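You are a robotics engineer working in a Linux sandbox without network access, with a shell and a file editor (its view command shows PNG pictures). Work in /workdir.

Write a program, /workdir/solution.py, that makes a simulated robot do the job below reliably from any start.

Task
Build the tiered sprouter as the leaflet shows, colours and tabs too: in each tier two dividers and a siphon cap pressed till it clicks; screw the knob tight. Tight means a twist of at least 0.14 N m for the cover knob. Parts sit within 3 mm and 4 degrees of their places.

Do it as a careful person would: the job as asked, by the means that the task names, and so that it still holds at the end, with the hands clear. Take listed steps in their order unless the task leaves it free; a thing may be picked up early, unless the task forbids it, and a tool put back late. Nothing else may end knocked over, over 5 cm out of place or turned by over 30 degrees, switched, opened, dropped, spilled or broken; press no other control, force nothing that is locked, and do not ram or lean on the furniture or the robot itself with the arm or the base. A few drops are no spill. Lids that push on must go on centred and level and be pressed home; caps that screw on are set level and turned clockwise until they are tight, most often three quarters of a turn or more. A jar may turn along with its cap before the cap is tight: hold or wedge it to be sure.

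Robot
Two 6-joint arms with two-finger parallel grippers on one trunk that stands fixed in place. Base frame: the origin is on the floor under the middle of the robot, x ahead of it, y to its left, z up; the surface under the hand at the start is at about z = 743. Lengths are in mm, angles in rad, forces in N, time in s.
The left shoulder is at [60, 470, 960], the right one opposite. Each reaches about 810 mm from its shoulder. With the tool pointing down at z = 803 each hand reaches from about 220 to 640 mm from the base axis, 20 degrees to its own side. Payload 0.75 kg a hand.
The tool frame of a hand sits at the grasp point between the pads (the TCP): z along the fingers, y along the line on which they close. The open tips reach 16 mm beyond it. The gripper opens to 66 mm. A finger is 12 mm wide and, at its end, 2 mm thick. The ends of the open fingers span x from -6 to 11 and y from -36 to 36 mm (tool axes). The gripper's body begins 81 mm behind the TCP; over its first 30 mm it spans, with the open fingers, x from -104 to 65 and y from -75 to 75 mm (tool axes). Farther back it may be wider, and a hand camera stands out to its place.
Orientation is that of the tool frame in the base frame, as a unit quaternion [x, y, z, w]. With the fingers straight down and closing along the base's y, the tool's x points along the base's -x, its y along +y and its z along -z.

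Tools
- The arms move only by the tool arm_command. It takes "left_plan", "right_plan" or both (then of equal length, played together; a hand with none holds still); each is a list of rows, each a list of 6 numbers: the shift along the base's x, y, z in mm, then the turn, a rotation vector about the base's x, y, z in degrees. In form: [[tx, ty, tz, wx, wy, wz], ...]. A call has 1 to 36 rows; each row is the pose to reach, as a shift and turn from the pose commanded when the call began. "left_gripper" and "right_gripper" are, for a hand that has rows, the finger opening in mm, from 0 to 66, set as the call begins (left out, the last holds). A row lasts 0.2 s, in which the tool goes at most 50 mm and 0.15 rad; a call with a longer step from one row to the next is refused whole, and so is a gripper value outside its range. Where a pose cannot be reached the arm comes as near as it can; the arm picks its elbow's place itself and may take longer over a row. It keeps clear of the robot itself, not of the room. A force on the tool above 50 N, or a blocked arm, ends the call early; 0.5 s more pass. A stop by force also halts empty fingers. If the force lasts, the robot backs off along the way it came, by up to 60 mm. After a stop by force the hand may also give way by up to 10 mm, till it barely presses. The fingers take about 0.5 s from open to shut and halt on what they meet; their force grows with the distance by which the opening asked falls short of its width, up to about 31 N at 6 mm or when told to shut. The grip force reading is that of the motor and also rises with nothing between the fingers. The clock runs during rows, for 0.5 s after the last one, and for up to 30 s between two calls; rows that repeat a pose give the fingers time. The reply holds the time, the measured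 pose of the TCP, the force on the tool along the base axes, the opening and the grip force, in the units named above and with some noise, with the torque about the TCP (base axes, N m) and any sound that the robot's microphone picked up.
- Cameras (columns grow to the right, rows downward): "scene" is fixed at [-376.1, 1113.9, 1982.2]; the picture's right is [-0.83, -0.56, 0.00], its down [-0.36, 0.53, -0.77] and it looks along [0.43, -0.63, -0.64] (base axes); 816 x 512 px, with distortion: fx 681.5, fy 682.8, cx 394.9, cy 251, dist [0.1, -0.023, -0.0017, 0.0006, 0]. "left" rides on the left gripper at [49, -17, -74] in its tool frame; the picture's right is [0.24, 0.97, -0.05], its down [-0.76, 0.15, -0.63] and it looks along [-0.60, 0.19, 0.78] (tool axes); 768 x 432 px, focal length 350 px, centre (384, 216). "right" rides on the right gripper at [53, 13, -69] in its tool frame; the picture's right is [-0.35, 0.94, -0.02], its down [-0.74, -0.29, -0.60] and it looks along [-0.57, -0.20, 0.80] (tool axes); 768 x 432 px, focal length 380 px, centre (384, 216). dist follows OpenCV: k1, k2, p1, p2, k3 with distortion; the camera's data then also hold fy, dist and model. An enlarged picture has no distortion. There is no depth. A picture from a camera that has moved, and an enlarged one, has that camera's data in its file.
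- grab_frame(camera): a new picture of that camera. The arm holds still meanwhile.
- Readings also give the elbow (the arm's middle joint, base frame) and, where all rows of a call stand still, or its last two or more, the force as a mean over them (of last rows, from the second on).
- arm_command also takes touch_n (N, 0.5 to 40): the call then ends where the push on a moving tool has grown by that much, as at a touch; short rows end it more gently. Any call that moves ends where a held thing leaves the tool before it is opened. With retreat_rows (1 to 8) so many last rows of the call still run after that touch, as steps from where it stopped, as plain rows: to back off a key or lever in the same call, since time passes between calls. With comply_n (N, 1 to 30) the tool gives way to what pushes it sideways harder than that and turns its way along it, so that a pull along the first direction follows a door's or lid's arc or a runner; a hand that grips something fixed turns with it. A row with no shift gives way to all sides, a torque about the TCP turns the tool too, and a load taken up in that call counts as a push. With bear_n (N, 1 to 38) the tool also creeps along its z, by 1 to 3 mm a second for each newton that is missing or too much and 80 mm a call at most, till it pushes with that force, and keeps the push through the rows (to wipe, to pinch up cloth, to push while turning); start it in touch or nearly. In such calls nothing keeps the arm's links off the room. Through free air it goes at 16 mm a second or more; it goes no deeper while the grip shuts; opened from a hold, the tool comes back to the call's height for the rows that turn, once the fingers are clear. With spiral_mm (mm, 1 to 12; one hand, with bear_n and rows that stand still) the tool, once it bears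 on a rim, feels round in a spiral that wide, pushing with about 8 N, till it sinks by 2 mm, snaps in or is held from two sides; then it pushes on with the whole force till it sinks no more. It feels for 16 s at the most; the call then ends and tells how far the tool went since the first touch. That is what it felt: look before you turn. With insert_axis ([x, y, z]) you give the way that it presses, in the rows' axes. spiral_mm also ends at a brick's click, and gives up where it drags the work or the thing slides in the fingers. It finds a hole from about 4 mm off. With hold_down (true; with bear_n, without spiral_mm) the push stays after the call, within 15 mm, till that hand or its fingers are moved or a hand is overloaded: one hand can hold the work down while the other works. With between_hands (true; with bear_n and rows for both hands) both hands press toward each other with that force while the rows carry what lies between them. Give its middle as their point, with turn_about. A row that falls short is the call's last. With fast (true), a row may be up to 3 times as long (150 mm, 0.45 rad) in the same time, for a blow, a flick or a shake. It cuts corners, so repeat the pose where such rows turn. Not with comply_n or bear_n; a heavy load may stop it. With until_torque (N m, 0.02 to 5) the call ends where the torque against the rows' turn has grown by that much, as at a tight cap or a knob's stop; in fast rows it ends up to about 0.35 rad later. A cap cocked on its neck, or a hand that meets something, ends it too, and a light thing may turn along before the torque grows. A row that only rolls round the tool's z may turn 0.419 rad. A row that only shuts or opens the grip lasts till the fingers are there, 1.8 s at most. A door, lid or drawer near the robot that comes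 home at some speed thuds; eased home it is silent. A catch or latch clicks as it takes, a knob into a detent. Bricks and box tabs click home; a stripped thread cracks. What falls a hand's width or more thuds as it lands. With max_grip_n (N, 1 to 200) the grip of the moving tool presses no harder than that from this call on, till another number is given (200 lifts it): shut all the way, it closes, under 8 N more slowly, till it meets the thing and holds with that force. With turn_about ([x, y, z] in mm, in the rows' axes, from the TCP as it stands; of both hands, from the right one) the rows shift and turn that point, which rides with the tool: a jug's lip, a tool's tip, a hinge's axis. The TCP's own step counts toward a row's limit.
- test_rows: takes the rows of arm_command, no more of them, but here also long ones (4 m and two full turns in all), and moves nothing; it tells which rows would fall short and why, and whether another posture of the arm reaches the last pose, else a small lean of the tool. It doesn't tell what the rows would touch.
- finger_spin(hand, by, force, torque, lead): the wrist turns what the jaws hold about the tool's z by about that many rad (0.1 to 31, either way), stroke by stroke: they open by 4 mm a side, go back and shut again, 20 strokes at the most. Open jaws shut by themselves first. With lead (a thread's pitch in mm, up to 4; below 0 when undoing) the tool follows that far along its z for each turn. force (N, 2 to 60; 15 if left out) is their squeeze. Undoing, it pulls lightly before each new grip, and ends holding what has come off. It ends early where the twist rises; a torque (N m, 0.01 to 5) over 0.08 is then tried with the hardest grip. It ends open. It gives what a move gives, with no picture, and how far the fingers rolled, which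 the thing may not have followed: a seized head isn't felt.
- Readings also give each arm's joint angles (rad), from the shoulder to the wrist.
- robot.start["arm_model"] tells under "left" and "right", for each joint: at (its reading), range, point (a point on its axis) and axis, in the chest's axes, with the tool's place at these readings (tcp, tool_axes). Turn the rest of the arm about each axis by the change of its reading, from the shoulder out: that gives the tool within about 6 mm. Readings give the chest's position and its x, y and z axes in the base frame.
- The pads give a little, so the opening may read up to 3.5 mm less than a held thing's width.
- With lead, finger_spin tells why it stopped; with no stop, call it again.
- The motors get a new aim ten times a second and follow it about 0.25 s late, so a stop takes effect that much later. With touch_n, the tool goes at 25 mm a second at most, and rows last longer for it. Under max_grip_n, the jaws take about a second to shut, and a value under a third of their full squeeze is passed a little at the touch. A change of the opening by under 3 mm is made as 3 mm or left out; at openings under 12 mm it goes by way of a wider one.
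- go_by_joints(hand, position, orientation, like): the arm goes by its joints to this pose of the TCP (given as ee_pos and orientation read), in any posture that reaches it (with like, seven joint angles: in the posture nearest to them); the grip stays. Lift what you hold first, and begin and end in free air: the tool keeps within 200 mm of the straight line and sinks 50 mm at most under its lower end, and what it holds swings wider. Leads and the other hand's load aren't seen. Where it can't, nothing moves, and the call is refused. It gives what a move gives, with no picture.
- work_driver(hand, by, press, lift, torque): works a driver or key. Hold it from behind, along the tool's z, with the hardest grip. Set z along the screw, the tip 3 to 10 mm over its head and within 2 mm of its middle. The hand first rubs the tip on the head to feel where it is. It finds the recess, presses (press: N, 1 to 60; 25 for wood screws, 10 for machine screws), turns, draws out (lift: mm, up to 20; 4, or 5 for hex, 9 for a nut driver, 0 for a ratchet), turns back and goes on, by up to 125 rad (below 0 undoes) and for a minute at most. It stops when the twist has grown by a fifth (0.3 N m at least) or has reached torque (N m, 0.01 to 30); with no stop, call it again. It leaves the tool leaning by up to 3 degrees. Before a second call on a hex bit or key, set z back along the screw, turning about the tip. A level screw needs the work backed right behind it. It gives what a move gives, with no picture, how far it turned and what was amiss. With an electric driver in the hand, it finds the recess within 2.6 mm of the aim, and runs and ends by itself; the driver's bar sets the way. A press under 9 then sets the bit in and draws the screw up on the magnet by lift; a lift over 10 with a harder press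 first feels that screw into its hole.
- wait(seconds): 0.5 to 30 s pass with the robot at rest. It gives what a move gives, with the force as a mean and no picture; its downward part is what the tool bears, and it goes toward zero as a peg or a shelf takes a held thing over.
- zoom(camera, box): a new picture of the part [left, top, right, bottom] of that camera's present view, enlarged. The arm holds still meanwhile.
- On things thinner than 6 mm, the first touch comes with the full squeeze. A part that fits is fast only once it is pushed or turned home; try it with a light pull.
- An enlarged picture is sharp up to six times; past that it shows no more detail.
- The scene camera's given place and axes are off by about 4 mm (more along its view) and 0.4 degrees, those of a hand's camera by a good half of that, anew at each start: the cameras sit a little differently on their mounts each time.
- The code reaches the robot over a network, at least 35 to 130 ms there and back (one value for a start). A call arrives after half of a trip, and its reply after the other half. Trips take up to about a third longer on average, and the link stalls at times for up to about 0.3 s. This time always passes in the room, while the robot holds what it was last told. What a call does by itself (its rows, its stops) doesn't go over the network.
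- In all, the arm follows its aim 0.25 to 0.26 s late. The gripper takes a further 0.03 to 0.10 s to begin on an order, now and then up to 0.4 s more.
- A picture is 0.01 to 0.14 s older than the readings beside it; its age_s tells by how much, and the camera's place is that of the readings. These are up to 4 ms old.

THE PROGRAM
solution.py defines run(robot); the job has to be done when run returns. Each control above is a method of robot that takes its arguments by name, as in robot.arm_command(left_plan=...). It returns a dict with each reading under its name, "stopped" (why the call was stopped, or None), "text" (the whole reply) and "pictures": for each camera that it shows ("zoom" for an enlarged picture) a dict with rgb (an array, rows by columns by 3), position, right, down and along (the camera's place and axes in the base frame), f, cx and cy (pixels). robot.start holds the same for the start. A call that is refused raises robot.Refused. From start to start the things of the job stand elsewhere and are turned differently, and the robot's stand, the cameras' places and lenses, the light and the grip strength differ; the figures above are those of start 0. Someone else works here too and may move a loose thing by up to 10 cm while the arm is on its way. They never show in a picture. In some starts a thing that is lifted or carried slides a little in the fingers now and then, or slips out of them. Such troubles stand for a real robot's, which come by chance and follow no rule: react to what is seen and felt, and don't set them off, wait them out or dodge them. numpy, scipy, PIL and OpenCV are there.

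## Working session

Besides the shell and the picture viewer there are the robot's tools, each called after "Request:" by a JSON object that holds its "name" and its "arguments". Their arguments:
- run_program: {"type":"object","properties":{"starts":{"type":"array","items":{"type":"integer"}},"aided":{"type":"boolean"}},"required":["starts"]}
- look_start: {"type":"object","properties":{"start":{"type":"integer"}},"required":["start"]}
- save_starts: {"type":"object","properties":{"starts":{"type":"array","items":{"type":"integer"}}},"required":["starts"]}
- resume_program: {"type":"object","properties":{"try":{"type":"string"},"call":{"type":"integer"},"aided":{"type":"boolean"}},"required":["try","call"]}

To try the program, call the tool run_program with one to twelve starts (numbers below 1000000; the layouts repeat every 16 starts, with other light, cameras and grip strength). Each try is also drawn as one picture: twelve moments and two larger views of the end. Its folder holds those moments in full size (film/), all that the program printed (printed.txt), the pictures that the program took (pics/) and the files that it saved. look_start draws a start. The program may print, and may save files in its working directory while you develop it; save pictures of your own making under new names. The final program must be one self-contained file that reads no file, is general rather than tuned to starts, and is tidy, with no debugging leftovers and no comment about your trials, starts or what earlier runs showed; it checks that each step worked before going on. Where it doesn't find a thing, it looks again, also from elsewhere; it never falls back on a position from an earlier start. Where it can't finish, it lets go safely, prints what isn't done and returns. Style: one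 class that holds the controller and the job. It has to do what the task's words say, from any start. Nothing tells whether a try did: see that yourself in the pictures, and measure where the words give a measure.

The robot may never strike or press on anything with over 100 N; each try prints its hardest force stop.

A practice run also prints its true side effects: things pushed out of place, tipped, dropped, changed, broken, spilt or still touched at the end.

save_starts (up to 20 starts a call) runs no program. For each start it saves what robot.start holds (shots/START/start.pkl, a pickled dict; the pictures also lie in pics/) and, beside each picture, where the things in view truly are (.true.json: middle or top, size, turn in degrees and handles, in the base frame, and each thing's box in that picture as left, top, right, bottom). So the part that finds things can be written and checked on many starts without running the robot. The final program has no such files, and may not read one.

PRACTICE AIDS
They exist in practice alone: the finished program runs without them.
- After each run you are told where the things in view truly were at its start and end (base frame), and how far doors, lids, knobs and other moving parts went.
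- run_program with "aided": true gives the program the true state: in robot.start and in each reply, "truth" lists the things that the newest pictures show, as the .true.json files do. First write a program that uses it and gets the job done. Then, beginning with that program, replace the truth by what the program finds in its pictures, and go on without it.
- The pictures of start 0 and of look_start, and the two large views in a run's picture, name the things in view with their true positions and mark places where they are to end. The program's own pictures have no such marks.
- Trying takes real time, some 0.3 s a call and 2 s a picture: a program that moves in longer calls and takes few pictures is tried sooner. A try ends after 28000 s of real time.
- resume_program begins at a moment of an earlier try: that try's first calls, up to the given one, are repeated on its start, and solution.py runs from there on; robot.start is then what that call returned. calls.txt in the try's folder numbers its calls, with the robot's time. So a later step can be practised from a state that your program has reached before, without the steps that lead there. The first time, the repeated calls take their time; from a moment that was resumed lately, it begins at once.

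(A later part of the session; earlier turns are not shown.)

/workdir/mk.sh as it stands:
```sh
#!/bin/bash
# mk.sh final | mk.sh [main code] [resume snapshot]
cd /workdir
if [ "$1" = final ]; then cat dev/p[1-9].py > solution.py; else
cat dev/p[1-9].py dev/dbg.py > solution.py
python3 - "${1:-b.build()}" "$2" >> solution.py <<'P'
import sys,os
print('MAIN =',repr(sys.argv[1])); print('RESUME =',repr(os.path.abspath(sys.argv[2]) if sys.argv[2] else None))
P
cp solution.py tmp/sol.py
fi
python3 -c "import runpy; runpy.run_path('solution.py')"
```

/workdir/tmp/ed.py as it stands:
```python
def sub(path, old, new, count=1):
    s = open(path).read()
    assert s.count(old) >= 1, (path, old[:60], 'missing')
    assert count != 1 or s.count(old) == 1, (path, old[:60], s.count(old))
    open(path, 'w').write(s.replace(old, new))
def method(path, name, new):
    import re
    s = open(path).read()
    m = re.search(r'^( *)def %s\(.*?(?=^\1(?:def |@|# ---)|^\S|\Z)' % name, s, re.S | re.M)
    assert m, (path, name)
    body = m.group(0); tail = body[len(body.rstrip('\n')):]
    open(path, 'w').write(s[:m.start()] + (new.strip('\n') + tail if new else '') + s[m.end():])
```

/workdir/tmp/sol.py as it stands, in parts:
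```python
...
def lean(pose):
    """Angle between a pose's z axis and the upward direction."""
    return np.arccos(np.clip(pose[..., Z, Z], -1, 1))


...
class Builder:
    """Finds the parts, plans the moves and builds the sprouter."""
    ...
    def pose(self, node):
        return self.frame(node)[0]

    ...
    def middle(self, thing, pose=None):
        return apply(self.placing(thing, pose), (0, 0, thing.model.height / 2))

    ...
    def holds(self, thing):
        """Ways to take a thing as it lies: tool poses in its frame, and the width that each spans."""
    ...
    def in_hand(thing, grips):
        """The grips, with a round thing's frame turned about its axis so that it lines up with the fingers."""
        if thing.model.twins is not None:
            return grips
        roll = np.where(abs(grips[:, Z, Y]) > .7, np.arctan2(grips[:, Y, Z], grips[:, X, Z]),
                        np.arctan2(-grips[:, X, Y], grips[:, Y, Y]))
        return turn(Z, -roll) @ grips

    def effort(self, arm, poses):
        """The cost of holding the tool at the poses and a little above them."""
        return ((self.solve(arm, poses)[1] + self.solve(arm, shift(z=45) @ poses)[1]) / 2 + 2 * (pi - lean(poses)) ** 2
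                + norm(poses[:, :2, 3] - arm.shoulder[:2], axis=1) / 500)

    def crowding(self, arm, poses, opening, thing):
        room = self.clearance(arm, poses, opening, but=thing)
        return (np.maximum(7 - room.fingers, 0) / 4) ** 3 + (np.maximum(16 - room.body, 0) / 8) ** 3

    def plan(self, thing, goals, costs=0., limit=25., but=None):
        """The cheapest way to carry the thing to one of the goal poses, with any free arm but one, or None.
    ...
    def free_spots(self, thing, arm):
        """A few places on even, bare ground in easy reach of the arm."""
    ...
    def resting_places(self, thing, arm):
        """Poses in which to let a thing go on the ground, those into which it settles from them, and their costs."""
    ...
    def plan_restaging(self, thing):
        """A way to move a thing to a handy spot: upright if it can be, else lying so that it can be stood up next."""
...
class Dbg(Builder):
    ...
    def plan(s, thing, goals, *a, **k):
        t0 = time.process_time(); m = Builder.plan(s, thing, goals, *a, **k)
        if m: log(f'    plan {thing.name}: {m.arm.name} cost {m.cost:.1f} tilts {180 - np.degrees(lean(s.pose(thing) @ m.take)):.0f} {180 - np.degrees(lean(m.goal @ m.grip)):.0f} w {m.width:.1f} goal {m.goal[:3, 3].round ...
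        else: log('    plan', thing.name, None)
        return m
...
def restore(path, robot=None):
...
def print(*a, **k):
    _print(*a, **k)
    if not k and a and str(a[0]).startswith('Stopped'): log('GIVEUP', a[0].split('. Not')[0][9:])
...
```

```bash
cd /workdir && cat dev/p4.py; cat tmp/vw.py
```

```text
    # ------------------------------------------------------------ finding the parts

    def begin(self):
        """Measures the colour casts of wide and of enlarged pictures, and takes each hand to a known commanded pose."""
        for arm in self.arms:
            enlarged = self.robot.zoom(camera=arm.name, box=[16, 9, 752, 423])['pictures']['zoom']
            arm.gains[:] = [colour_gains([picture['rgb']]) for picture in (self.robot.start['pictures'][arm.name], enlarged)]
            pose = shift(*arm.shoulder) @ turn(Z, -.5 * np.sign(arm.shoulder[Y])) @ shift(290, 0, 45) @ DOWN
            self.go_by_joints(arm, joints_for(arm.shoulder, pose)[0])

    def nearest_arm(self, point):
        return self.left if point[Y] > 0 else self.right

    @staticmethod
    def outward(arm, point):
        return np.arctan2(point[Y] - arm.shoulder[Y], point[X] - arm.shoulder[X])

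    def get_bearings(self, view, things):
        """Corrects the camera's place by those of the things that are known and in view."""
        shares = {thing.name: self.sight(view, thing).share for thing in self.known(things)}
        found = []
        for thing in sorted(self.known(things), key=lambda t: (t.tone == 'white') * .3 - shares[t.name]):
            if shares[thing.name] > .5:
                if self.track(thing, [view], least=.72) or (not found and self.relocate(thing, view)):
                    found.append(thing)
                    if thing is not self.cover and not thing.fitted:
                        self.check_mark(thing, view)
        return found

    def scan(self, arm, wanted=()):
        """Takes a wide picture, gets its bearings from the known things in it, and looks for the wanted ones."""
        view = self.look(arm)
        if self.doubt > 1:
            self.album.append(view)
            for finger in arm.fingers.values():
                self.track(finger, [view])
        self.study(view, wanted)

    def study(self, view, wanted):
        self.get_bearings(view, self.large)
        self.discover(view, wanted)
        if self.doubt == 1:
            self.map_ground(view)

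    def search(self, things, places):
        """Looks over the table, place by place, till the things are known."""
        for place in places:
            if len(self.known(things)) == len(things):
                return True
            arm = self.nearest_arm(place)
            if self.view_from(arm, (*place, self.level(self.board)), 330, 68):
                self.scan(arm, things)
        return len(self.known(things)) == len(things)

    def check_mark(self, thing, view):
        """Adds the view's vote on which way round a thing is, by where its label, tab or notches are or are not."""
        against = np.zeros(2)
        for side, placing in enumerate(self.placing(thing) @ BOTH_WAYS):
            mark = apply(placing, LABEL if thing is self.base else NOTCHES if thing is self.fallen else TAB)
            seen, spread = self.in_sight(view, mark), np.linalg.eigvalsh(np.cov(project(view, mark)[0].T)).min()
            if thing.model is TIER:
                against[side] = (spread > 7) * np.mean(seen * (1 - toned(view, mark, thing.tone)))
            elif thing is self.fallen and seen.sum() > 3:
                levels = [tone_measures(colours_at(view, mark[seen] + aside * placing[:3, Y])[None], 'white')[1]
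                          for aside in (-4, 4, -1, 0, 1)]
                against[side] = ramp(np.median(np.min(levels[:2], 0) - np.min(levels[2:], 0)), .12, .04)
            elif thing is self.base and spread > 35 and seen.mean() > .8:
                wall = apply(placing, BESIDE_LABEL)
                red, green, _ = np.log(np.median(colours_at(view, mark) + 3, 0) / np.median(colours_at(view, wall) + 3, 0))
                if self.in_sight(view, wall).mean() > .8:
                    against[[side, 1 - side]] += ramp(2 * green - 3 * red, .7, np.array([.4, 1]))
        if against.max() > .7 and against.min() < .45:
            thing.votes += against[1] - against[0]
            if thing.votes < 0:
                thing.home, thing.votes = thing.home @ BOTH_WAYS[1], -thing.votes
            thing.checked = thing.votes > 1.2

    def right_end_shown(self, view, pose):
        """Whether the view shows the knob's green top or its brass hub, as it should at this pose."""
        facing = unit(view.pose[:3, 3] - pose[:3, 3]) @ pose[:3, Z]
        end = apply(self.placing(self.knob, pose), circle(6, KNOB.height * (facing > 0)))
        return abs(facing) < .5 or (toned(view, end, 'dark green').mean() > .3) == (facing > 0)

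    def check_stance(self, thing, view):
        """Settles how a round thing lies, if one way explains a close view clearly better than all others."""
        near = self.middle(thing)
        poses = [self.pose(thing)]
        poses += [pose for stance in thing.model.stances[:2] for pose in self.spot(view, thing, stance, near, 22)[:1]]
        poses += [pose @ self.sized(thing.model.stances[2]) for pose in poses]
        if thing is self.knob:
            poses = [pose for pose in poses if self.right_end_shown(view, pose)]
        results = self.try_poses(thing, view, poses, least=.5)
        rivals = [result.score for result in results if result.pose[:3, Z] @ results[0].pose[:3, Z] < .9]
        thing.checked = bool(results) and results[0].score > max([.7, *rivals]) + .05
        return bool(results)

    def inspect(self, thing):
        """Looks at a thing from several sides till it is clear which way round it is."""
        near, is_round = self.nearest_arm(self.middle(thing)), thing.model.twins is None
        for arm, swing in ((near, 0), (near, .9), (near, -.9), (self.other(near), 0), (near, 1.8), (self.other(near), .9)):
            point = self.middle(thing)
            distance, elevation, bearing = 170 if is_round else 330, 62, self.outward(arm, point) + swing
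            if thing is self.base:
                across = self.pose(thing)[:3, Y] * np.sign(self.pose(thing)[:3, Y] @ (point - arm.shoulder))
                point = point - 58 * across
                distance, elevation, bearing = 260, 45, np.arctan2(across[Y], across[X]) + swing / 3
            if self.view_from(arm, point, distance, elevation, bearing):
                view = self.look(arm, [thing], 20)
                if is_round:
                    self.check_stance(thing, view)
                elif self.track(thing, [view]):
                    self.check_mark(thing, view)
            if thing.checked:
                return True
        thing.checked = thing.votes > .9
        if not thing.checked:
            self.lose(thing)
        return thing.checked

    def survey(self):
        """Finds all parts. Views of the large ones from several sides tell the parts' size and the arms' errors."""
        self.doubt = 4
        self.search(self.large, MIDDLE_PLACES + LEFT_PLACES + RIGHT_PLACES)
        for arm in self.arms:
            self.park(self.other(arm))
            for thing in self.known(self.large):
                point = self.middle(thing)
                if thing is self.base or self.nearest_arm(point) is arm:
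                    for swing, distance in ((-.9, 300), (.9, 250)):
                        if self.view_from(arm, point, distance, 60, self.outward(arm, point) + swing):
                            self.scan(arm, self.large)
            if self.view_from(arm, (330, 0, self.level(self.table)), 330, 65):
                self.scan(arm)
        latest = self.reply
        for self.doubt in (2, 1):
            for view in self.album:
                self.read(view.reply)
                self.study(view, ())
        self.read(latest)
        for arm in self.arms:
            arm.gains = arm.gains * colour_gains([view.rgb for view in self.album if view.arm is arm])
        self.album.clear()
        self.search(self.dividers, RIGHT_PLACES + MIDDLE_PLACES + LEFT_PLACES)
        self.search([*self.caps, self.knob], LEFT_PLACES + MIDDLE_PLACES + RIGHT_PLACES)

    def find(self, thing):
        """Looks for a thing that isn't known, first where it was last, and makes sure which way round it is."""
        if not thing.known and thing.missed < 2:
            near = self.middle(thing)[:2]
            places = sorted(MIDDLE_PLACES + LEFT_PLACES + RIGHT_PLACES, key=lambda place: norm(place - near))
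            thing.missed += not self.search([thing], [near] * thing.disturbed + places)
        return thing.known and (thing.checked or thing.model in (COVER, DIVIDER) or self.inspect(thing))

    def lose(self, thing):
        """The thing isn't where it was thought to be."""
        self.put(thing, self.table, self.pose(thing), (1, 1, 1, 0, 0, 0))
        thing.known, thing.checked, thing.votes, thing.disturbed = False, False, 0., True
import os,glob,sys,pickle,re; os.environ['OFFLINE']='1'
from sol import *
import sol
_c={}
def calls(d):
    if d not in _c:
        S=sorted(int(f[-8:-4]) for f in glob.glob(d+'/snap/[0-9]*.pkl')); P=sorted((f for f in glob.glob(d+'/pics/*.png') if not f.split('/')[-1].startswith('000_')),key=lambda f:int(f.split('/')[-1].split('_')[0]))
        P=P[len(P)-len(S):] if len(P)-len(S)==2 else P
        assert len(S)==len(P),(len(S),len(P)); _c[d]=dict(zip(S,P))
    return _c[d]
def view(b,d,n):
    m=pickle.load(open(f'{d}/snap/{n:04d}.pkl','rb'))[1]; arm=b.left if m['arm']=='left' else b.right
    rgb=cv2.GaussianBlur(cv2.imread(calls(d)[n])[...,::-1].astype('f4'),(0,0),.7)*arm.gains[int('zoom' in calls(d)[n])]
    return Record(arm=arm,rgb=rgb,f=m['f'],centre=m['centre'],size=rgb.shape[1::-1],n=n,pose=b.pose(arm.camera))
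```

```bash
cd /workdir && grep -n "siphon cap 1" runs/057_start131/log.txt | cut -c1-200 | head -30; cat > tmp/t20.py <<'E'
from vw import *
d='/workdir/runs/057_start131'
b,m=restore(f'{d}/snap/restage_0569.pkl')
np.set_printoptions(precision=2,suppress=True,linewidth=160)
t=b.caps[0]
print(t.name,b.pose(t),np.degrees(lean(b.pose(t))),b.middle(t),t.parent.name)
for x in m['truth']:
    if 'cap' in x['name'] or 'board' in x['name']: print(x)
takes,w=b.holds(t)
for arm in b.arms:
    P=b.pose(t)@takes
    print(arm.name,b.effort(arm,P)); print(b.crowding(arm,P,40,t))
print(w)
goals,rests,costs=b.resting_places(t,b.left)
print(len(goals),np.sort(costs)[:20])
print(b.free_spots(t,b.left))
E
cd tmp && python3 t20.py
```

```text
145:  #[46] l siphon cap 1: q 0.92 sc 0.92 sh 1.00 su 1 at [443. 437. 754.] err [ 7.3 -2.3  8.3] tilt 2.1/180
146:  #[46] l siphon cap 1: q 0.70 sc 0.75 sh 1.00 su 3 at [451. 438. 745.] err [15.3 -1.3 -1.1] tilt 92.5/180
147:  #[46] l siphon cap 1: q 0.99 sc 0.99 sh 1.00 su 0 at [441. 436. 754.] err [ 4.9 -2.5  8.4] tilt 179.4/180
351:#209 t=332 cpu=32 add ['siphon cap 1', 'siphon cap 2', 'siphon cap 3'] green tier [50.0, 0.0, 10.0]
352:#209 t=332 cpu=32 inspect siphon cap 1
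354:  #[211] l siphon cap 1: q 0.97 sc 0.98 sh 1.00 su 1 at [446. 437. 750.] err [ 9.5 -2.2  4. ] tilt 180.0/180
355:  #[211] l siphon cap 1: q 0.73 sc 0.75 sh 1.00 su 0 at [446. 437. 753.] err [ 9.5 -2.3  7. ] tilt 0.1/180
356:  #[211] l siphon cap 1: q 0.36 sc 0.40 sh 1.00 su 5 at [449. 436. 746.] err [13.4 -2.6  0.3] tilt 84.9/180
357:  #[211] l siphon cap 1: q 0.74 sc 0.75 sh 1.00 su 2 at [446. 437. 753.] err [ 9.6 -2.2  6.8] tilt 0.1/180
358:  #[211] l siphon cap 1: q 0.97 sc 0.98 sh 1.00 su 1 at [445. 437. 750.] err [ 9.5 -2.2  4.1] tilt 179.9/180
359:  #[211] l siphon cap 1: q 0.52 sc 0.56 sh 1.00 su 7 at [452. 436. 739.] err [16.  -3.  -6.7] tilt 89.8/180
377:#216 t=346 cpu=33 restage ['siphon cap 1', 'siphon cap 2', 'siphon cap 3']
378:    plan siphon cap 1: left cost 13.9 tilts 23 52 w 16.7 goal [312. 228. 758.] lean 105 yaw 60 cpu 0.1
573:#381 t=569 cpu=41 add ['siphon cap 1', 'siphon cap 2', 'siphon cap 3'] yellow tier [50.0, 0.0, 10.0]
574:#381 t=569 cpu=41 restage ['siphon cap 1', 'siphon cap 2']
575:    plan siphon cap 1 None
593:#400 t=599 cpu=42 restage ['siphon cap 1', 'siphon cap 2']
594:    plan siphon cap 1 None
790:#569 t=833 cpu=50 add ['siphon cap 1', 'siphon cap 2', 'siphon cap 3'] orange tier [50.0, 0.0, 10.0]
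791:#569 t=833 cpu=50 restage ['siphon cap 1']
792:    plan siphon cap 1 None
793:GIVEUP the siphon cap 1 cannot be reached
siphon cap 1 [[ -1.     0.05  -0.   444.8 ]
 [  0.05   1.     0.   436.54]
 [  0.     0.    -1.   759.96]
 [  0.     0.     0.     1.  ]] 179.93336613993586 [444.79 436.55 749.54] frame 7Traceback (most recent call last):
  File "/workdir/tmp/t20.py", line 7, in <module>
    for x in m['truth']:
             ~^^^^^^^^^
KeyError: 'truth'
```

```bash
cd /workdir/tmp && sed -i "/for x in m\['truth'\]/,+1d" t20.py && python3 t20.py; grep -n "plan siphon" ../runs/057_start131/log.txt | cut -c1-150
```

```text
siphon cap 1 [[ -1.     0.05  -0.   444.8 ]
 [  0.05   1.     0.   436.54]
 [  0.     0.    -1.   759.96]
 [  0.     0.     0.     1.  ]] 179.93336613993586 [444.79 436.55 749.54] frame 7
left [2.15 1.77 1.45 1.21 1.03 0.91 0.86 0.88 0.96 1.11 1.33 1.63 2.   2.32 1.92 1.57 1.27 1.06 0.94 0.9  0.91 1.09 1.42 1.54  inf  inf  inf  inf  inf  inf  inf
  inf 1.8  1.4  1.49  inf  inf  inf  inf  inf  inf  inf  inf  inf  inf  inf 1.6  1.56  inf  inf  inf  inf 2.33 1.93 1.58 1.28 1.06 0.94 0.9  0.91 1.13 1.52
 1.62  inf  inf 2.15 1.77 1.46 1.21 1.03 0.91 0.86 0.88 0.96 1.11 1.33 1.63 2.   2.13 1.75 1.43 1.18 1.   0.88 0.83 0.85 0.94 1.1  1.33 1.64 2.01 2.12 1.74
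 1.42 1.16 0.98 0.86 0.81 0.84 0.93 1.1  1.34 1.64 2.02 2.12 1.73 1.4  1.14 0.95 0.84 0.8  0.83 0.93 1.1  1.34 1.65 2.02  inf  inf 1.63 1.42 1.02 0.82 0.78
 0.82 0.92 1.1  1.34 1.65 2.04  inf  inf  inf  inf 1.27 0.81 0.78 0.82 0.92 1.1  1.34 1.65 2.09  inf  inf  inf  inf 1.28 0.81 0.78 0.82 0.92 1.1  1.34 1.65
 2.1   inf  inf 1.67 1.45 1.03 0.82 0.78 0.82 0.92 1.1  1.34 1.65 2.04 2.13 1.73 1.4  1.14 0.95 0.84 0.8  0.83 0.93 1.1  1.34 1.65 2.02 2.12 1.74 1.42 1.16
 0.97 0.86 0.81 0.84 0.93 1.1  1.34 1.64 2.02 2.13 1.75 1.43 1.18 1.   0.88 0.83 0.85 0.94 1.1  1.34 1.64 2.01]
[  0.     0.     0.     0.     0.     0.     0.     0.     0.     0.     0.     0.     0.28   0.     0.     0.     0.     0.     0.     0.     0.     0.
   0.     0.     0.     0.28   0.     0.     0.     0.     0.     0.     0.     0.     0.     0.     0.     0.     0.28   0.     0.     0.     0.     0.
   0.     0.     0.     0.     0.     0.     0.     1.06   1.5    0.     0.     0.     0.     0.     0.     0.     0.     0.     0.     0.     0.28   0.
   0.     0.     0.     0.     0.     0.     0.     0.     0.     0.     0.     0.28   0.     0.     0.     0.     0.     0.     0.     0.     0.     0.
   0.     0.     0.28   0.     0.     0.     0.     0.     0.     0.     0.     0.     0.     0.     0.     0.39   0.     0.     0.     0.     0.     0.
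   0.     0.     0.     0.     0.     0.     0.45   0.     0.     0.     0.     0.     0.     0.     0.     0.     0.     0.     0.     0.28   0.     0.
   0.     0.     0.     0.     0.     0.     0.     0.     0.     5.37  44.98   0.     0.     0.     0.     0.     0.     0.     0.     0.     0.51  28.54
 136.23 347.41   0.     0.     0.     0.     0.     0.     0.     0.     0.     4.88  65.67 237.28 536.33   0.     0.     0.     0.     0.     0.     0.
   0.     0.     0.05  17.4  100.47 275.88   0.     0.     0.     0.     0.     0.     0.     0.     0.     0.     0.     0.43  14.37   0.     0.     0.
   0.     0.     0.     0.     0.     0.     0.     0.     0.     0.28]
right [inf inf inf inf inf inf inf inf inf inf inf inf inf inf inf inf inf inf inf inf inf inf inf inf inf inf inf inf inf inf inf inf inf inf inf inf inf inf inf
 inf inf inf inf inf inf inf inf inf inf inf inf inf inf inf inf inf inf inf inf inf inf inf inf inf inf inf inf inf inf inf inf inf inf inf inf inf inf inf
 inf inf inf inf inf inf inf inf inf inf inf inf inf inf inf inf inf inf inf inf inf inf inf inf inf inf inf inf inf inf inf inf inf inf inf inf inf inf inf
 inf inf inf inf inf inf inf inf inf inf inf inf inf inf inf inf inf inf inf inf inf inf inf inf inf inf inf inf inf inf inf inf inf inf inf inf inf inf inf
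 inf inf inf inf inf inf inf inf inf inf inf inf inf inf inf inf inf inf inf inf inf inf inf inf inf inf inf inf inf inf inf inf inf inf inf inf inf inf inf
 inf inf inf inf inf inf inf inf inf inf inf inf inf]
[  0.02   0.     0.     0.     0.     0.     0.     0.     0.     0.     0.     0.     0.28   0.     0.     0.     0.     0.     0.     0.     0.     0.
   0.     0.     0.     0.28   0.     0.     0.     0.     0.     0.     0.     0.     0.     0.     0.     0.     0.28   0.     0.     0.     0.     0.
   0.     0.     0.     0.     0.     0.     0.     1.06   1.5    0.     0.     0.     0.     0.     0.     0.     0.     0.     0.     0.     0.28   0.
   0.     0.     0.     0.     0.     0.     0.     0.     0.     0.     0.     0.28   0.     0.     0.     0.     0.     0.     0.     0.     0.     0.
   0.     0.     0.99   0.     0.     0.     0.     0.     0.     0.     0.     0.     0.     0.     0.     0.65   0.     0.     0.     0.     0.     0.
   0.     0.     0.     0.     0.     0.     0.45   0.     0.     0.     0.     0.     0.     0.     0.     0.     0.     0.     0.     0.28   0.     0.
   0.     0.     0.     0.     0.     0.     0.     0.     0.     5.37  44.98   0.     0.     0.     0.     0.     0.     0.     0.     0.     0.51  28.54
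 136.23 347.41   0.     0.     0.     0.     0.     0.     0.     0.     0.     4.88  65.67 237.28 536.33   0.03   0.     0.     0.     0.     0.     0.
   0.     0.     0.05  17.4  100.47 275.88   0.2    0.     0.     0.     0.     0.     0.     0.     0.     0.     0.     0.43  14.37   0.11   0.     0.
   0.     0.     0.     0.     0.     0.     0.     0.     0.     0.28]
[16.67 16.67 16.67 16.67 16.67 16.67 16.67 16.67 16.67 16.67 16.67 16.67 16.67 16.67 16.67 16.67 16.67 16.67 16.67 16.67 16.67 16.67 16.67 16.67 16.67 16.67
 16.67 16.67 16.67 16.67 16.67 16.67 16.67 16.67 16.67 16.67 16.67 16.67 16.67 16.67 16.67 16.67 16.67 16.67 16.67 16.67 16.67 16.67 16.67 16.67 16.67 16.67
 16.67 16.67 16.67 16.67 16.67 16.67 16.67 16.67 16.67 16.67 16.67 16.67 16.67 16.67 16.67 16.67 16.67 16.67 16.67 16.67 16.67 16.67 16.67 16.67 16.67 16.67
 16.67 16.67 16.67 16.67 16.67 16.67 16.67 16.67 16.67 16.67 16.67 16.67 16.67 16.67 16.67 16.67 16.67 16.67 16.67 16.67 16.67 16.67 16.67 16.67 16.67 16.67
 16.67 16.67 16.67 16.67 16.67 16.67 16.67 16.67 16.67 16.67 16.67 16.67 16.67 16.67 16.67 16.67 16.67 16.67 16.67 16.67 16.67 16.67 16.67 16.67 16.67 16.67
 16.67 16.67 16.67 16.67 16.67 16.67 16.67 16.67 16.67 16.67 16.67 16.67 16.67 16.67 16.67 16.67 16.67 16.67 16.67 16.67 16.67 16.67 16.67 16.67 16.67 16.67
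 16.67 16.67 16.67 16.67 16.67 16.67 16.67 16.67 16.67 16.67 16.67 16.67 16.67 16.67 16.67 16.67 16.67 16.67 16.67 16.67 16.67 16.67 16.67 16.67 16.67 16.67
 16.67 16.67 16.67 16.67 16.67 16.67 16.67 16.67 16.67 16.67 16.67 16.67 16.67 16.67 16.67 16.67 16.67 16.67 16.67 16.67 16.67 16.67 16.67 16.67 16.67 16.67]
540 [0.2 0.2 0.2 0.2 0.2 0.2 0.2 0.2 0.2 0.2 0.2 0.2 0.2 0.2 0.2 0.2 0.2 0.2 0.2 0.2]
(array([[[  1.  ,   0.  ,   0.  , 408.  ],
        [  0.  ,   1.  ,   0.  , 440.  ],
        [  0.  ,   0.  ,   1.  , 736.96],
        [  0.  ,   0.  ,   0.  ,   1.  ]],

       [[  1.  ,   0.  ,   0.  , 344.  ],
        [  0.  ,   1.  ,   0.  , 300.  ],
        [  0.  ,   0.  ,   1.  , 745.  ],
        [  0.  ,   0.  ,   0.  ,   1.  ]],

       [[  1.  ,   0.  ,   0.  , 364.  ],
        [  0.  ,   1.  ,   0.  , 428.  ],
        [  0.  ,   0.  ,   1.  , 736.96],
        [  0.  ,   0.  ,   0.  ,   1.  ]],

       [[  1.  ,   0.  ,   0.  , 308.  ],
        [  0.  ,   1.  ,   0.  , 192.  ],
        [  0.  ,   0.  ,   1.  , 745.  ],
        [  0.  ,   0.  ,   0.  ,   1.  ]],

       [[  1.  ,   0.  ,   0.  , 312.  ],
        [  0.  ,   1.  ,   0.  , 240.  ],
        [  0.  ,   0.  ,   1.  , 745.  ],
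        [  0.  ,   0.  ,   0.  ,   1.  ]]]), array([0.2 , 0.63, 0.65, 0.72, 0.76]))
378:    plan siphon cap 1: left cost 13.9 tilts 23 52 w 16.7 goal [312. 228. 758.] lean 105 yaw 60 cpu 0.1
379:    plan siphon cap 2: left cost 10.5 tilts 15 0 w 20.8 goal [312. 228. 754.] lean 90 yaw -120 cpu 0.1
380:    plan siphon cap 3: left cost 5.2 tilts 22 52 w 16.7 goal [308. 172. 748.] lean 16 yaw -120 cpu 0.3
397:    plan siphon cap 3: left cost 2.4 tilts 8 8 w 16.7 goal [419.  22. 785.] lean 0 yaw 15 cpu 0.1
575:    plan siphon cap 1 None
576:    plan siphon cap 2: left cost 10.4 tilts 8 0 w 20.8 goal [344. 300. 753.] lean 90 yaw 90 cpu 0.2
594:    plan siphon cap 1 None
595:    plan siphon cap 2: left cost 4.0 tilts 38 44 w 16.7 goal [344. 300. 746.] lean 8 yaw 90 cpu 0.4
612:    plan siphon cap 2: left cost 2.4 tilts 0 0 w 16.7 goal [316.  27. 821.] lean 0 yaw 13 cpu 0.2
792:    plan siphon cap 1 None
```

View /workdir/runs/057_start131/film.png

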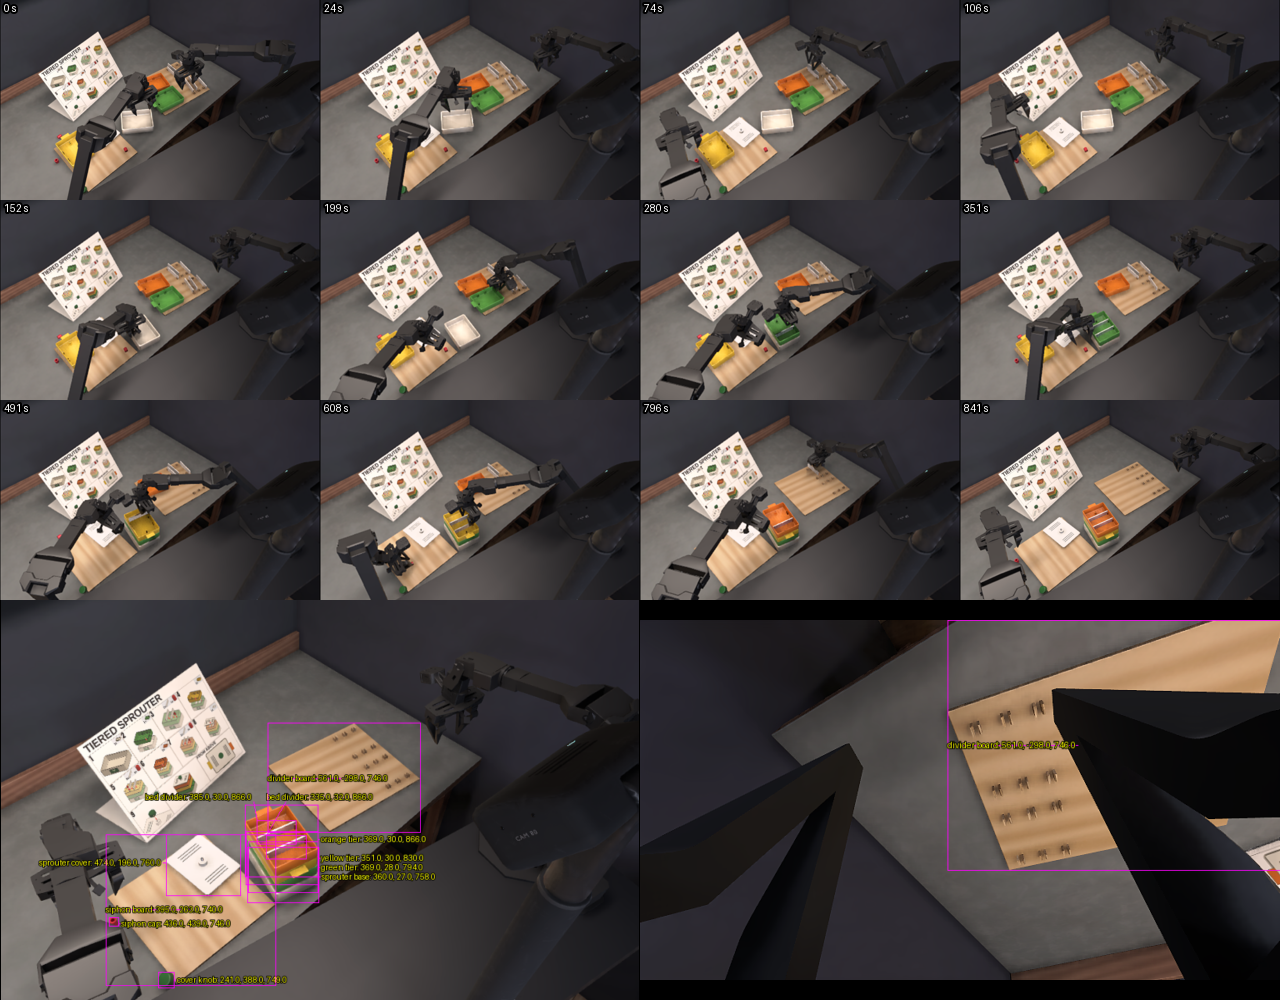

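```bash
cd /workdir && cat > tmp/e.py <<'E'
from ed import *
method('dev/p5.py','plan','''    def plan(self, thing, goals, costs=0., limit=25., but=None):
        """The cheapest way to carry the thing to one of the goal poses, with any free arm but one, or None.

        The more often a grip on the thing has failed, the more the choice varies.
        """
        takes, widths = self.holds(thing)
        grips, best = self.in_hand(thing, takes), Record(cost=limit, arm=None)
        gapes = widths + thing.model.gape - thing.model.across
        for arm, gape in [(arm, gape) for arm in self.arms if not arm.held and arm is not but for gape in set(gapes)]:
            taking = np.where(gapes == gape, self.effort(arm, self.pose(thing) @ takes), np.inf)
            taking += min(thing.fumbles, 3) * np.random.default_rng(thing.fumbles).random(len(takes))
            usable = np.flatnonzero(taking < best.cost)
            taking[usable] += self.crowding(arm, self.pose(thing) @ takes[usable], gape, thing)
            totals = np.resize(costs, len(goals))[:, None] + taking
            pairs = np.argwhere((totals < best.cost) & (goals[:, Z, :3] @ grips[:, :3, Z].T < -.1))
            leaves = goals[pairs[:, 0]] @ grips[pairs[:, 1]]
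            totals = totals[tuple(pairs.T)] + self.effort(arm, leaves)
            for batch in np.array_split(np.argsort(totals), len(totals) // 60 + 1):
                if not len(batch) or totals[batch[0]] >= best.cost:
                    break
                totals[batch] += self.crowding(arm, leaves[batch], gape, thing)
                if totals[batch].min() < best.cost:
                    goal, grip = pairs[batch[totals[batch].argmin()]]
                    best = Record(cost=totals[batch].min(), arm=arm, thing=thing, goal=goals[goal], gape=gape,
                                  take=takes[grip], grip=grips[grip], width=widths[grip])
        return best if best.arm else None
''')
E
cp -r dev tmp/dev_057; cp tmp/sol.py tmp/sol_old.py; PYTHONPATH=tmp python3 tmp/e.py; ./mk.sh; cat > tmp/t21.py <<'E'
import sys,glob,time,os,resource
os.environ['OFFLINE']='1'
import importlib
sol=importlib.import_module(sys.argv[1])
import numpy as np
for f in sorted(glob.glob('/workdir/runs/057_start13[146]/snap/restage_*.pkl')):
    b,m=sol.restore(f)
    for t in m['args'][0]:
        t0=time.process_time(); mv=sol.Builder.plan_restaging(b,t)
        print('>',f[-34:],t.name,round(np.degrees(sol.lean(b.pose(t)))),mv and (round(mv.cost,1),round(180-np.degrees(sol.lean(b.pose(t)@mv.take))),round(180-np.degrees(sol.lean(mv.goal@mv.grip))),round(np.degrees(sol.lean(mv.goal)))),round(time.process_time()-t0,2))
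print('> mem',resource.getrusage(0).ru_maxrss/1e3)
E
cd tmp; python3 t21.py sol_old | grep '^>' > o1.txt; python3 t21.py sol | grep '^>' | cut -c37- > o2.txt; paste o1.txt o2.txt
```

```text
> 057_start131/snap/restage_0216.pkl siphon cap 1 180 (np.float64(13.9), 23, 52, 105) 0.28	 siphon cap 1 180 (np.float64(12.9), 37, 37, 105) 0.26
> 057_start131/snap/restage_0216.pkl siphon cap 2 90 (np.float64(10.5), 15, 0, 90) 0.31	 siphon cap 2 90 (np.float64(10.5), 15, 0, 90) 0.31
> 057_start131/snap/restage_0216.pkl siphon cap 3 90 (np.float64(5.2), 22, 52, 16) 0.45	 siphon cap 3 90 (np.float64(5.2), 22, 52, 16) 0.37
> 057_start131/snap/restage_0381.pkl siphon cap 1 180 None 0.5	 siphon cap 1 180 (np.float64(12.2), 38, 37, 105) 0.27
> 057_start131/snap/restage_0381.pkl siphon cap 2 90 (np.float64(10.4), 8, 0, 90) 0.35	 siphon cap 2 90 (np.float64(10.4), 8, 0, 90) 0.31
> 057_start131/snap/restage_0400.pkl siphon cap 1 180 None 0.48	 siphon cap 1 180 (np.float64(12.2), 38, 37, 105) 0.26
> 057_start131/snap/restage_0400.pkl siphon cap 2 90 (np.float64(4.0), 38, 44, 8) 0.57	 siphon cap 2 90 (np.float64(4.0), 38, 44, 8) 0.43
> 057_start131/snap/restage_0569.pkl siphon cap 1 180 None 0.54	 siphon cap 1 180 (np.float64(12.2), 38, 37, 105) 0.27
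> 057_start134/snap/restage_0213.pkl siphon cap 1 89 (np.float64(9.7), 8, 1, 90) 0.64	 siphon cap 1 89 (np.float64(9.7), 8, 1, 90) 0.47
> 057_start134/snap/restage_0213.pkl siphon cap 2 88 (np.float64(9.6), 0, 2, 90) 0.55	 siphon cap 2 88 (np.float64(9.6), 0, 2, 90) 0.38
> 057_start134/snap/restage_0213.pkl siphon cap 3 89 (np.float64(4.9), 30, 43, 16) 0.37	 siphon cap 3 89 (np.float64(4.9), 30, 43, 16) 0.31
> 057_start134/snap/restage_0382.pkl siphon cap 1 89 (np.float64(9.6), 7, 1, 90) 0.51	 siphon cap 1 89 (np.float64(9.6), 7, 1, 90) 0.36
> 057_start134/snap/restage_0382.pkl siphon cap 2 87 (np.float64(9.5), 0, 3, 90) 0.45	 siphon cap 2 87 (np.float64(9.5), 0, 3, 90) 0.33
> 057_start134/snap/restage_0399.pkl siphon cap 1 89 (np.float64(9.7), 8, 1, 90) 0.54	 siphon cap 1 89 (np.float64(9.7), 8, 1, 90) 0.37
> 057_start134/snap/restage_0399.pkl siphon cap 2 90 (np.float64(4.0), 37, 44, 8) 0.34	 siphon cap 2 90 (np.float64(4.0), 37, 44, 8) 0.25
> 057_start134/snap/restage_0569.pkl siphon cap 1 89 (np.float64(9.5), 8, 1, 90) 0.43	 siphon cap 1 89 (np.float64(9.5), 8, 1, 90) 0.31
> 057_start134/snap/restage_0594.pkl siphon cap 1 89 (np.float64(9.3), 0, 1, 90) 0.51	 siphon cap 1 89 (np.float64(9.3), 0, 1, 90) 0.4
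> 057_start134/snap/restage_0612.pkl siphon cap 1 90 (np.float64(4.0), 37, 44, 8) 0.3	 siphon cap 1 90 (np.float64(4.0), 37, 44, 8) 0.23
> 057_start136/snap/restage_0217.pkl siphon cap 1 90 (np.float64(10.5), 22, 0, 90) 0.24	 siphon cap 1 90 (np.float64(10.5), 22, 0, 90) 0.25
> 057_start136/snap/restage_0217.pkl siphon cap 2 87 (np.float64(9.8), 0, 3, 90) 0.34	 siphon cap 2 87 (np.float64(9.8), 0, 3, 90) 0.3
> 057_start136/snap/restage_0241.pkl siphon cap 1 90 (np.float64(10.7), 22, 0, 90) 0.32	 siphon cap 1 90 (np.float64(10.7), 22, 0, 90) 0.31
> 057_start136/snap/restage_0241.pkl siphon cap 2 90 (np.float64(4.0), 38, 44, 8) 0.47	 siphon cap 2 90 (np.float64(4.0), 45, 37, 8) 0.39
> 057_start136/snap/restage_0241.pkl siphon cap 3 89 (np.float64(11.2), 22, 1, 90) 0.2	 siphon cap 3 89 (np.float64(11.2), 22, 1, 90) 0.19
> 057_start136/snap/restage_0452.pkl siphon cap 1 90 (np.float64(10.5), 22, 0, 90) 0.24	 siphon cap 1 90 (np.float64(10.5), 22, 0, 90) 0.19
> 057_start136/snap/restage_0452.pkl siphon cap 3 89 (np.float64(10.9), 22, 1, 90) 0.23	 siphon cap 3 89 (np.float64(10.9), 22, 1, 90) 0.21
> 057_start136/snap/restage_0470.pkl siphon cap 1 90 (np.float64(4.0), 38, 45, 8) 0.49	 siphon cap 1 90 (np.float64(4.0), 38, 45, 8) 0.4
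> 057_start136/snap/restage_0470.pkl siphon cap 3 89 (np.float64(11.2), 22, 1, 90) 0.21	 siphon cap 3 89 (np.float64(11.2), 22, 1, 90) 0.19
> 057_start136/snap/restage_0606.pkl divider 4 0 (np.float64(2.7), 0, 0, 0) 0.09	 divider 4 0 (np.float64(2.7), 0, 0, 0) 0.09
> 057_start136/snap/restage_0661.pkl siphon cap 3 89 (np.float64(10.9), 22, 1, 90) 0.25	 siphon cap 3 89 (np.float64(10.9), 22, 1, 90) 0.23
> 057_start136/snap/restage_0679.pkl siphon cap 3 90 (np.float64(4.0), 38, 44, 8) 0.54	 siphon cap 3 90 (np.float64(4.0), 45, 37, 8) 0.43
> mem 116.724	
```

```bash
cd /workdir && sed -n 1,130p dev/p2.py
```

```text
MAP_LOW, MAP_HIGH, MAP_CELL = np.array([160., -600.]), np.array([800., 620.]), 4.
CELLS = np.dstack(np.meshgrid(*map(np.arange, MAP_LOW, MAP_HIGH, [MAP_CELL] * 2), indexing='ij'))
TABLE, BOARD = 1, 2
FORECOURT = block((0, 430), (-700, 700), (0,))[:, :2]
MIDDLE_PLACES = [(400, 220), (400, -240), (420, 10), (540, 220), (540, -220), (310, 250), (310, -270), (330, -10),
                 (580, -10)]
LEFT_PLACES = [(340, 390), (560, 370), (230, 430), (680, 300), (470, 520), (300, 170), (450, 330)]
RIGHT_PLACES = [(430, -410), (560, -390), (450, -300), (320, -450), (450, -520)]
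WANDER = np.array([1.2, 1.2, 1.2, .005, .005, .005])
FEELERS = np.array([(0, 0), (0, 0), (0, 1), (0, -1), (1, 0), (-1, 0), (0, 0), (1.2, 1.2), (-1.2, -1.2), (1.2, -1.2),
                    (-1.2, 1.2)])
SPREADS = (1, 1.4, 2, 1, 1.4)
ROLL, TIGHT = 2.65, .14
SKID = np.array([1, 1, 0, 0, 0, .01])
SEATED = (.8, .8, .2, .001, .001, .007)
SLIDE = np.array([.4, .03, .4, .002, .015, .002])


class Builder:
    """Finds the parts, plans the moves and builds the sprouter."""

    def __init__(self, robot):
        self.robot = robot
        self.state, self.covariance = np.zeros(0), np.zeros((0, 0))
        self.unknowns([.05])
        self.table = self.node(None, shift(z=743), (0, 0, 9, 0, 0, 0))
        self.board = self.node(self.table, shift(z=8.2), (0, 0, .5, 0, 0, 0))
        self.left, self.right = self.arms = [self.new_arm(name) for name in SHOULDERS]
        self.base = self.part('base', BASE, 'white')
        self.tiers = [self.part(f'{colour} tier', TIER, colour) for colour in ('green', 'yellow', 'orange')]
        self.cover = self.part('cover', COVER, 'white')
        self.dividers = [self.part(f'divider {n}', DIVIDER, 'white') for n in range(1, 7)]
        self.caps = [self.part(f'siphon cap {n}', CAP, 'red') for n in range(1, 4)]
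        self.knob = self.part('knob', KNOB, 'greenish')
        self.fallen = self.part('fallen divider', FALLEN, 'white')
        self.large = [*self.tiers, self.cover, self.base]
        self.parts = [*self.large, *self.dividers, *self.caps, self.knob]
        self.ground_votes = np.zeros((3, *CELLS.shape[:2]))
        self.area = block((420, 430), (-200, 200), (0,))[:, :2]
        self.reply, self.doubt, self.album, self.sounds = robot.start, 1., [], ''
        self.read(robot.start)

    # ------------------------------------------------------------ what is known

    def unknowns(self, deviations):
        """Adds entries to the filter's state and returns their indices."""
        at = np.arange(len(deviations)) + len(self.state)
        self.state = np.pad(self.state, (0, len(at)))
        self.covariance = np.pad(self.covariance, (0, len(at)))
        self.covariance[at, at] = np.square(deviations)
        return at

    def node(self, parent, home, deviations=(0,) * 6, name=None, **traits):
        """A frame that rides on its parent: at its home, but for six entries of the state."""
        at = self.unknowns(deviations)
        return Record(name=name or f'frame {at[0]}', parent=parent, home=home, at=at, **traits)

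    def part(self, name, model, tone):
        return self.node(self.table, np.eye(4), name=name, model=model, tone=tone, sized=True, known=False,
                         checked=False, votes=0., disturbed=False, doubted=False, fitted=False, missed=0, fumbles=0)

    def new_arm(self, name):
        start, picture = self.robot.start, self.robot.start['pictures'][name]
        tool = rigid(Rotation.from_quat(start[f'{name}_orientation']).as_matrix(), start[f'{name}_ee_pos'])
        mount = inv(tool) @ rigid(np.transpose([picture[k] for k in ('right', 'down', 'along')]), picture['position'])
        ray = unit(TIP - mount[:3, 3])
        side = unit(np.cross((0, 1, 0), ray))
        arm = self.node(None, np.eye(4), WANDER, name, shoulder=SHOULDERS[name], joints=None, aim=None, held=None,
                        bound_for=[], parked=False, adrift=False,
                        bias=np.zeros((2, 6)), opening=OPEN, width=OPEN, force=np.zeros(3), f=picture['f'],
                        gains=np.ones((2, 3), 'f4'),
                        gaze=rigid(np.transpose([side, np.cross(ray, side), ray]), mount[:3, 3]))
        arm.errors = self.unknowns([.015, .015, .02, .05, .05, .05] + [0, .01, .01, .005, .005, 0] + [8, 8, 8])
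        arm.camera = self.node(arm, mount, (1.8, 1.8, 2.2, .003, .003, .003))
        arm.fingers = {side: self.node(arm, np.eye(4), (.3, .2, .3, 0, 0, 0), model=model, tone='black', sized=False)
                       for side, model in FINGERS.items()}
        arm.body = self.node(arm, np.eye(4), model=gripper_body(mount), sized=False)
        return arm

    def size(self, thing=None):
        """The parts' size against the nominal one."""
        return 1 + self.state[0] if thing is None or thing.sized else 1.

    def sized(self, poses):
        poses = np.array(poses)
        poses[..., :3, 3] *= self.size()
        return poses

    def frame(self, node):
        """A node's pose in the room, and the twist that each entry of the state gives it."""
        outer, motion = np.eye(4), np.zeros((6, len(self.state)))
        if node.parent:
            outer, motion = self.frame(node.parent)
        elif node in self.arms:
            offsets, sag, stand = np.split(self.state[node.errors], [6, 12])
            frames = links(node.shoulder + stand, node.joints + offsets + sag * node.load)
            outer, columns = frames[-1], joint_twists(frames)
            motion[:, node.errors] = np.c_[columns, columns * node.load, np.eye(6, 3)]
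        pose = outer @ nudged(node.home, self.state[node.at])
        motion[:3, node.at[:3]] = outer[:3, :3]
        motion[:, node.at[3:]] = twists(outer[:3, :3].T, pose[:3, 3])
        return pose, motion

    def pose(self, node):
        return self.frame(node)[0]

    def placing(self, thing, pose=None):
        """Takes the model's points into the room."""
        return (self.pose(thing) if pose is None else pose) @ np.diag([self.size(thing)] * 3 + [1])

    def middle(self, thing, pose=None):
        return apply(self.placing(thing, pose), (0, 0, thing.model.height / 2))

    def level(self, surface):
        return self.pose(surface)[Z, 3]

    def put(self, thing, parent, pose, deviations, pivot=None):
        """From now on the thing rides on the parent, about at this pose."""
        thing.parent, thing.home, thing.known = parent, inv(self.pose(parent)) @ pose, True
        self.state[thing.at] = self.covariance[thing.at] = self.covariance[:, thing.at] = 0
        self.loosen(thing, deviations, pivot)

    def loosen(self, thing, deviations, pivot=None):
        """The thing may have shifted, and turned about the pivot or its middle, by so much (in its parent's axes)."""
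        pivot = self.middle(thing) if pivot is None else pivot
        lever = (self.pose(thing)[:3, 3] - pivot) @ self.pose(thing.parent)[:3, :3]
        spread = np.eye(6)
        spread[:3, 3:] = np.cross(np.eye(3), lever).T
        spread *= deviations
        self.covariance[np.ix_(thing.at, thing.at)] += spread @ spread.T
```

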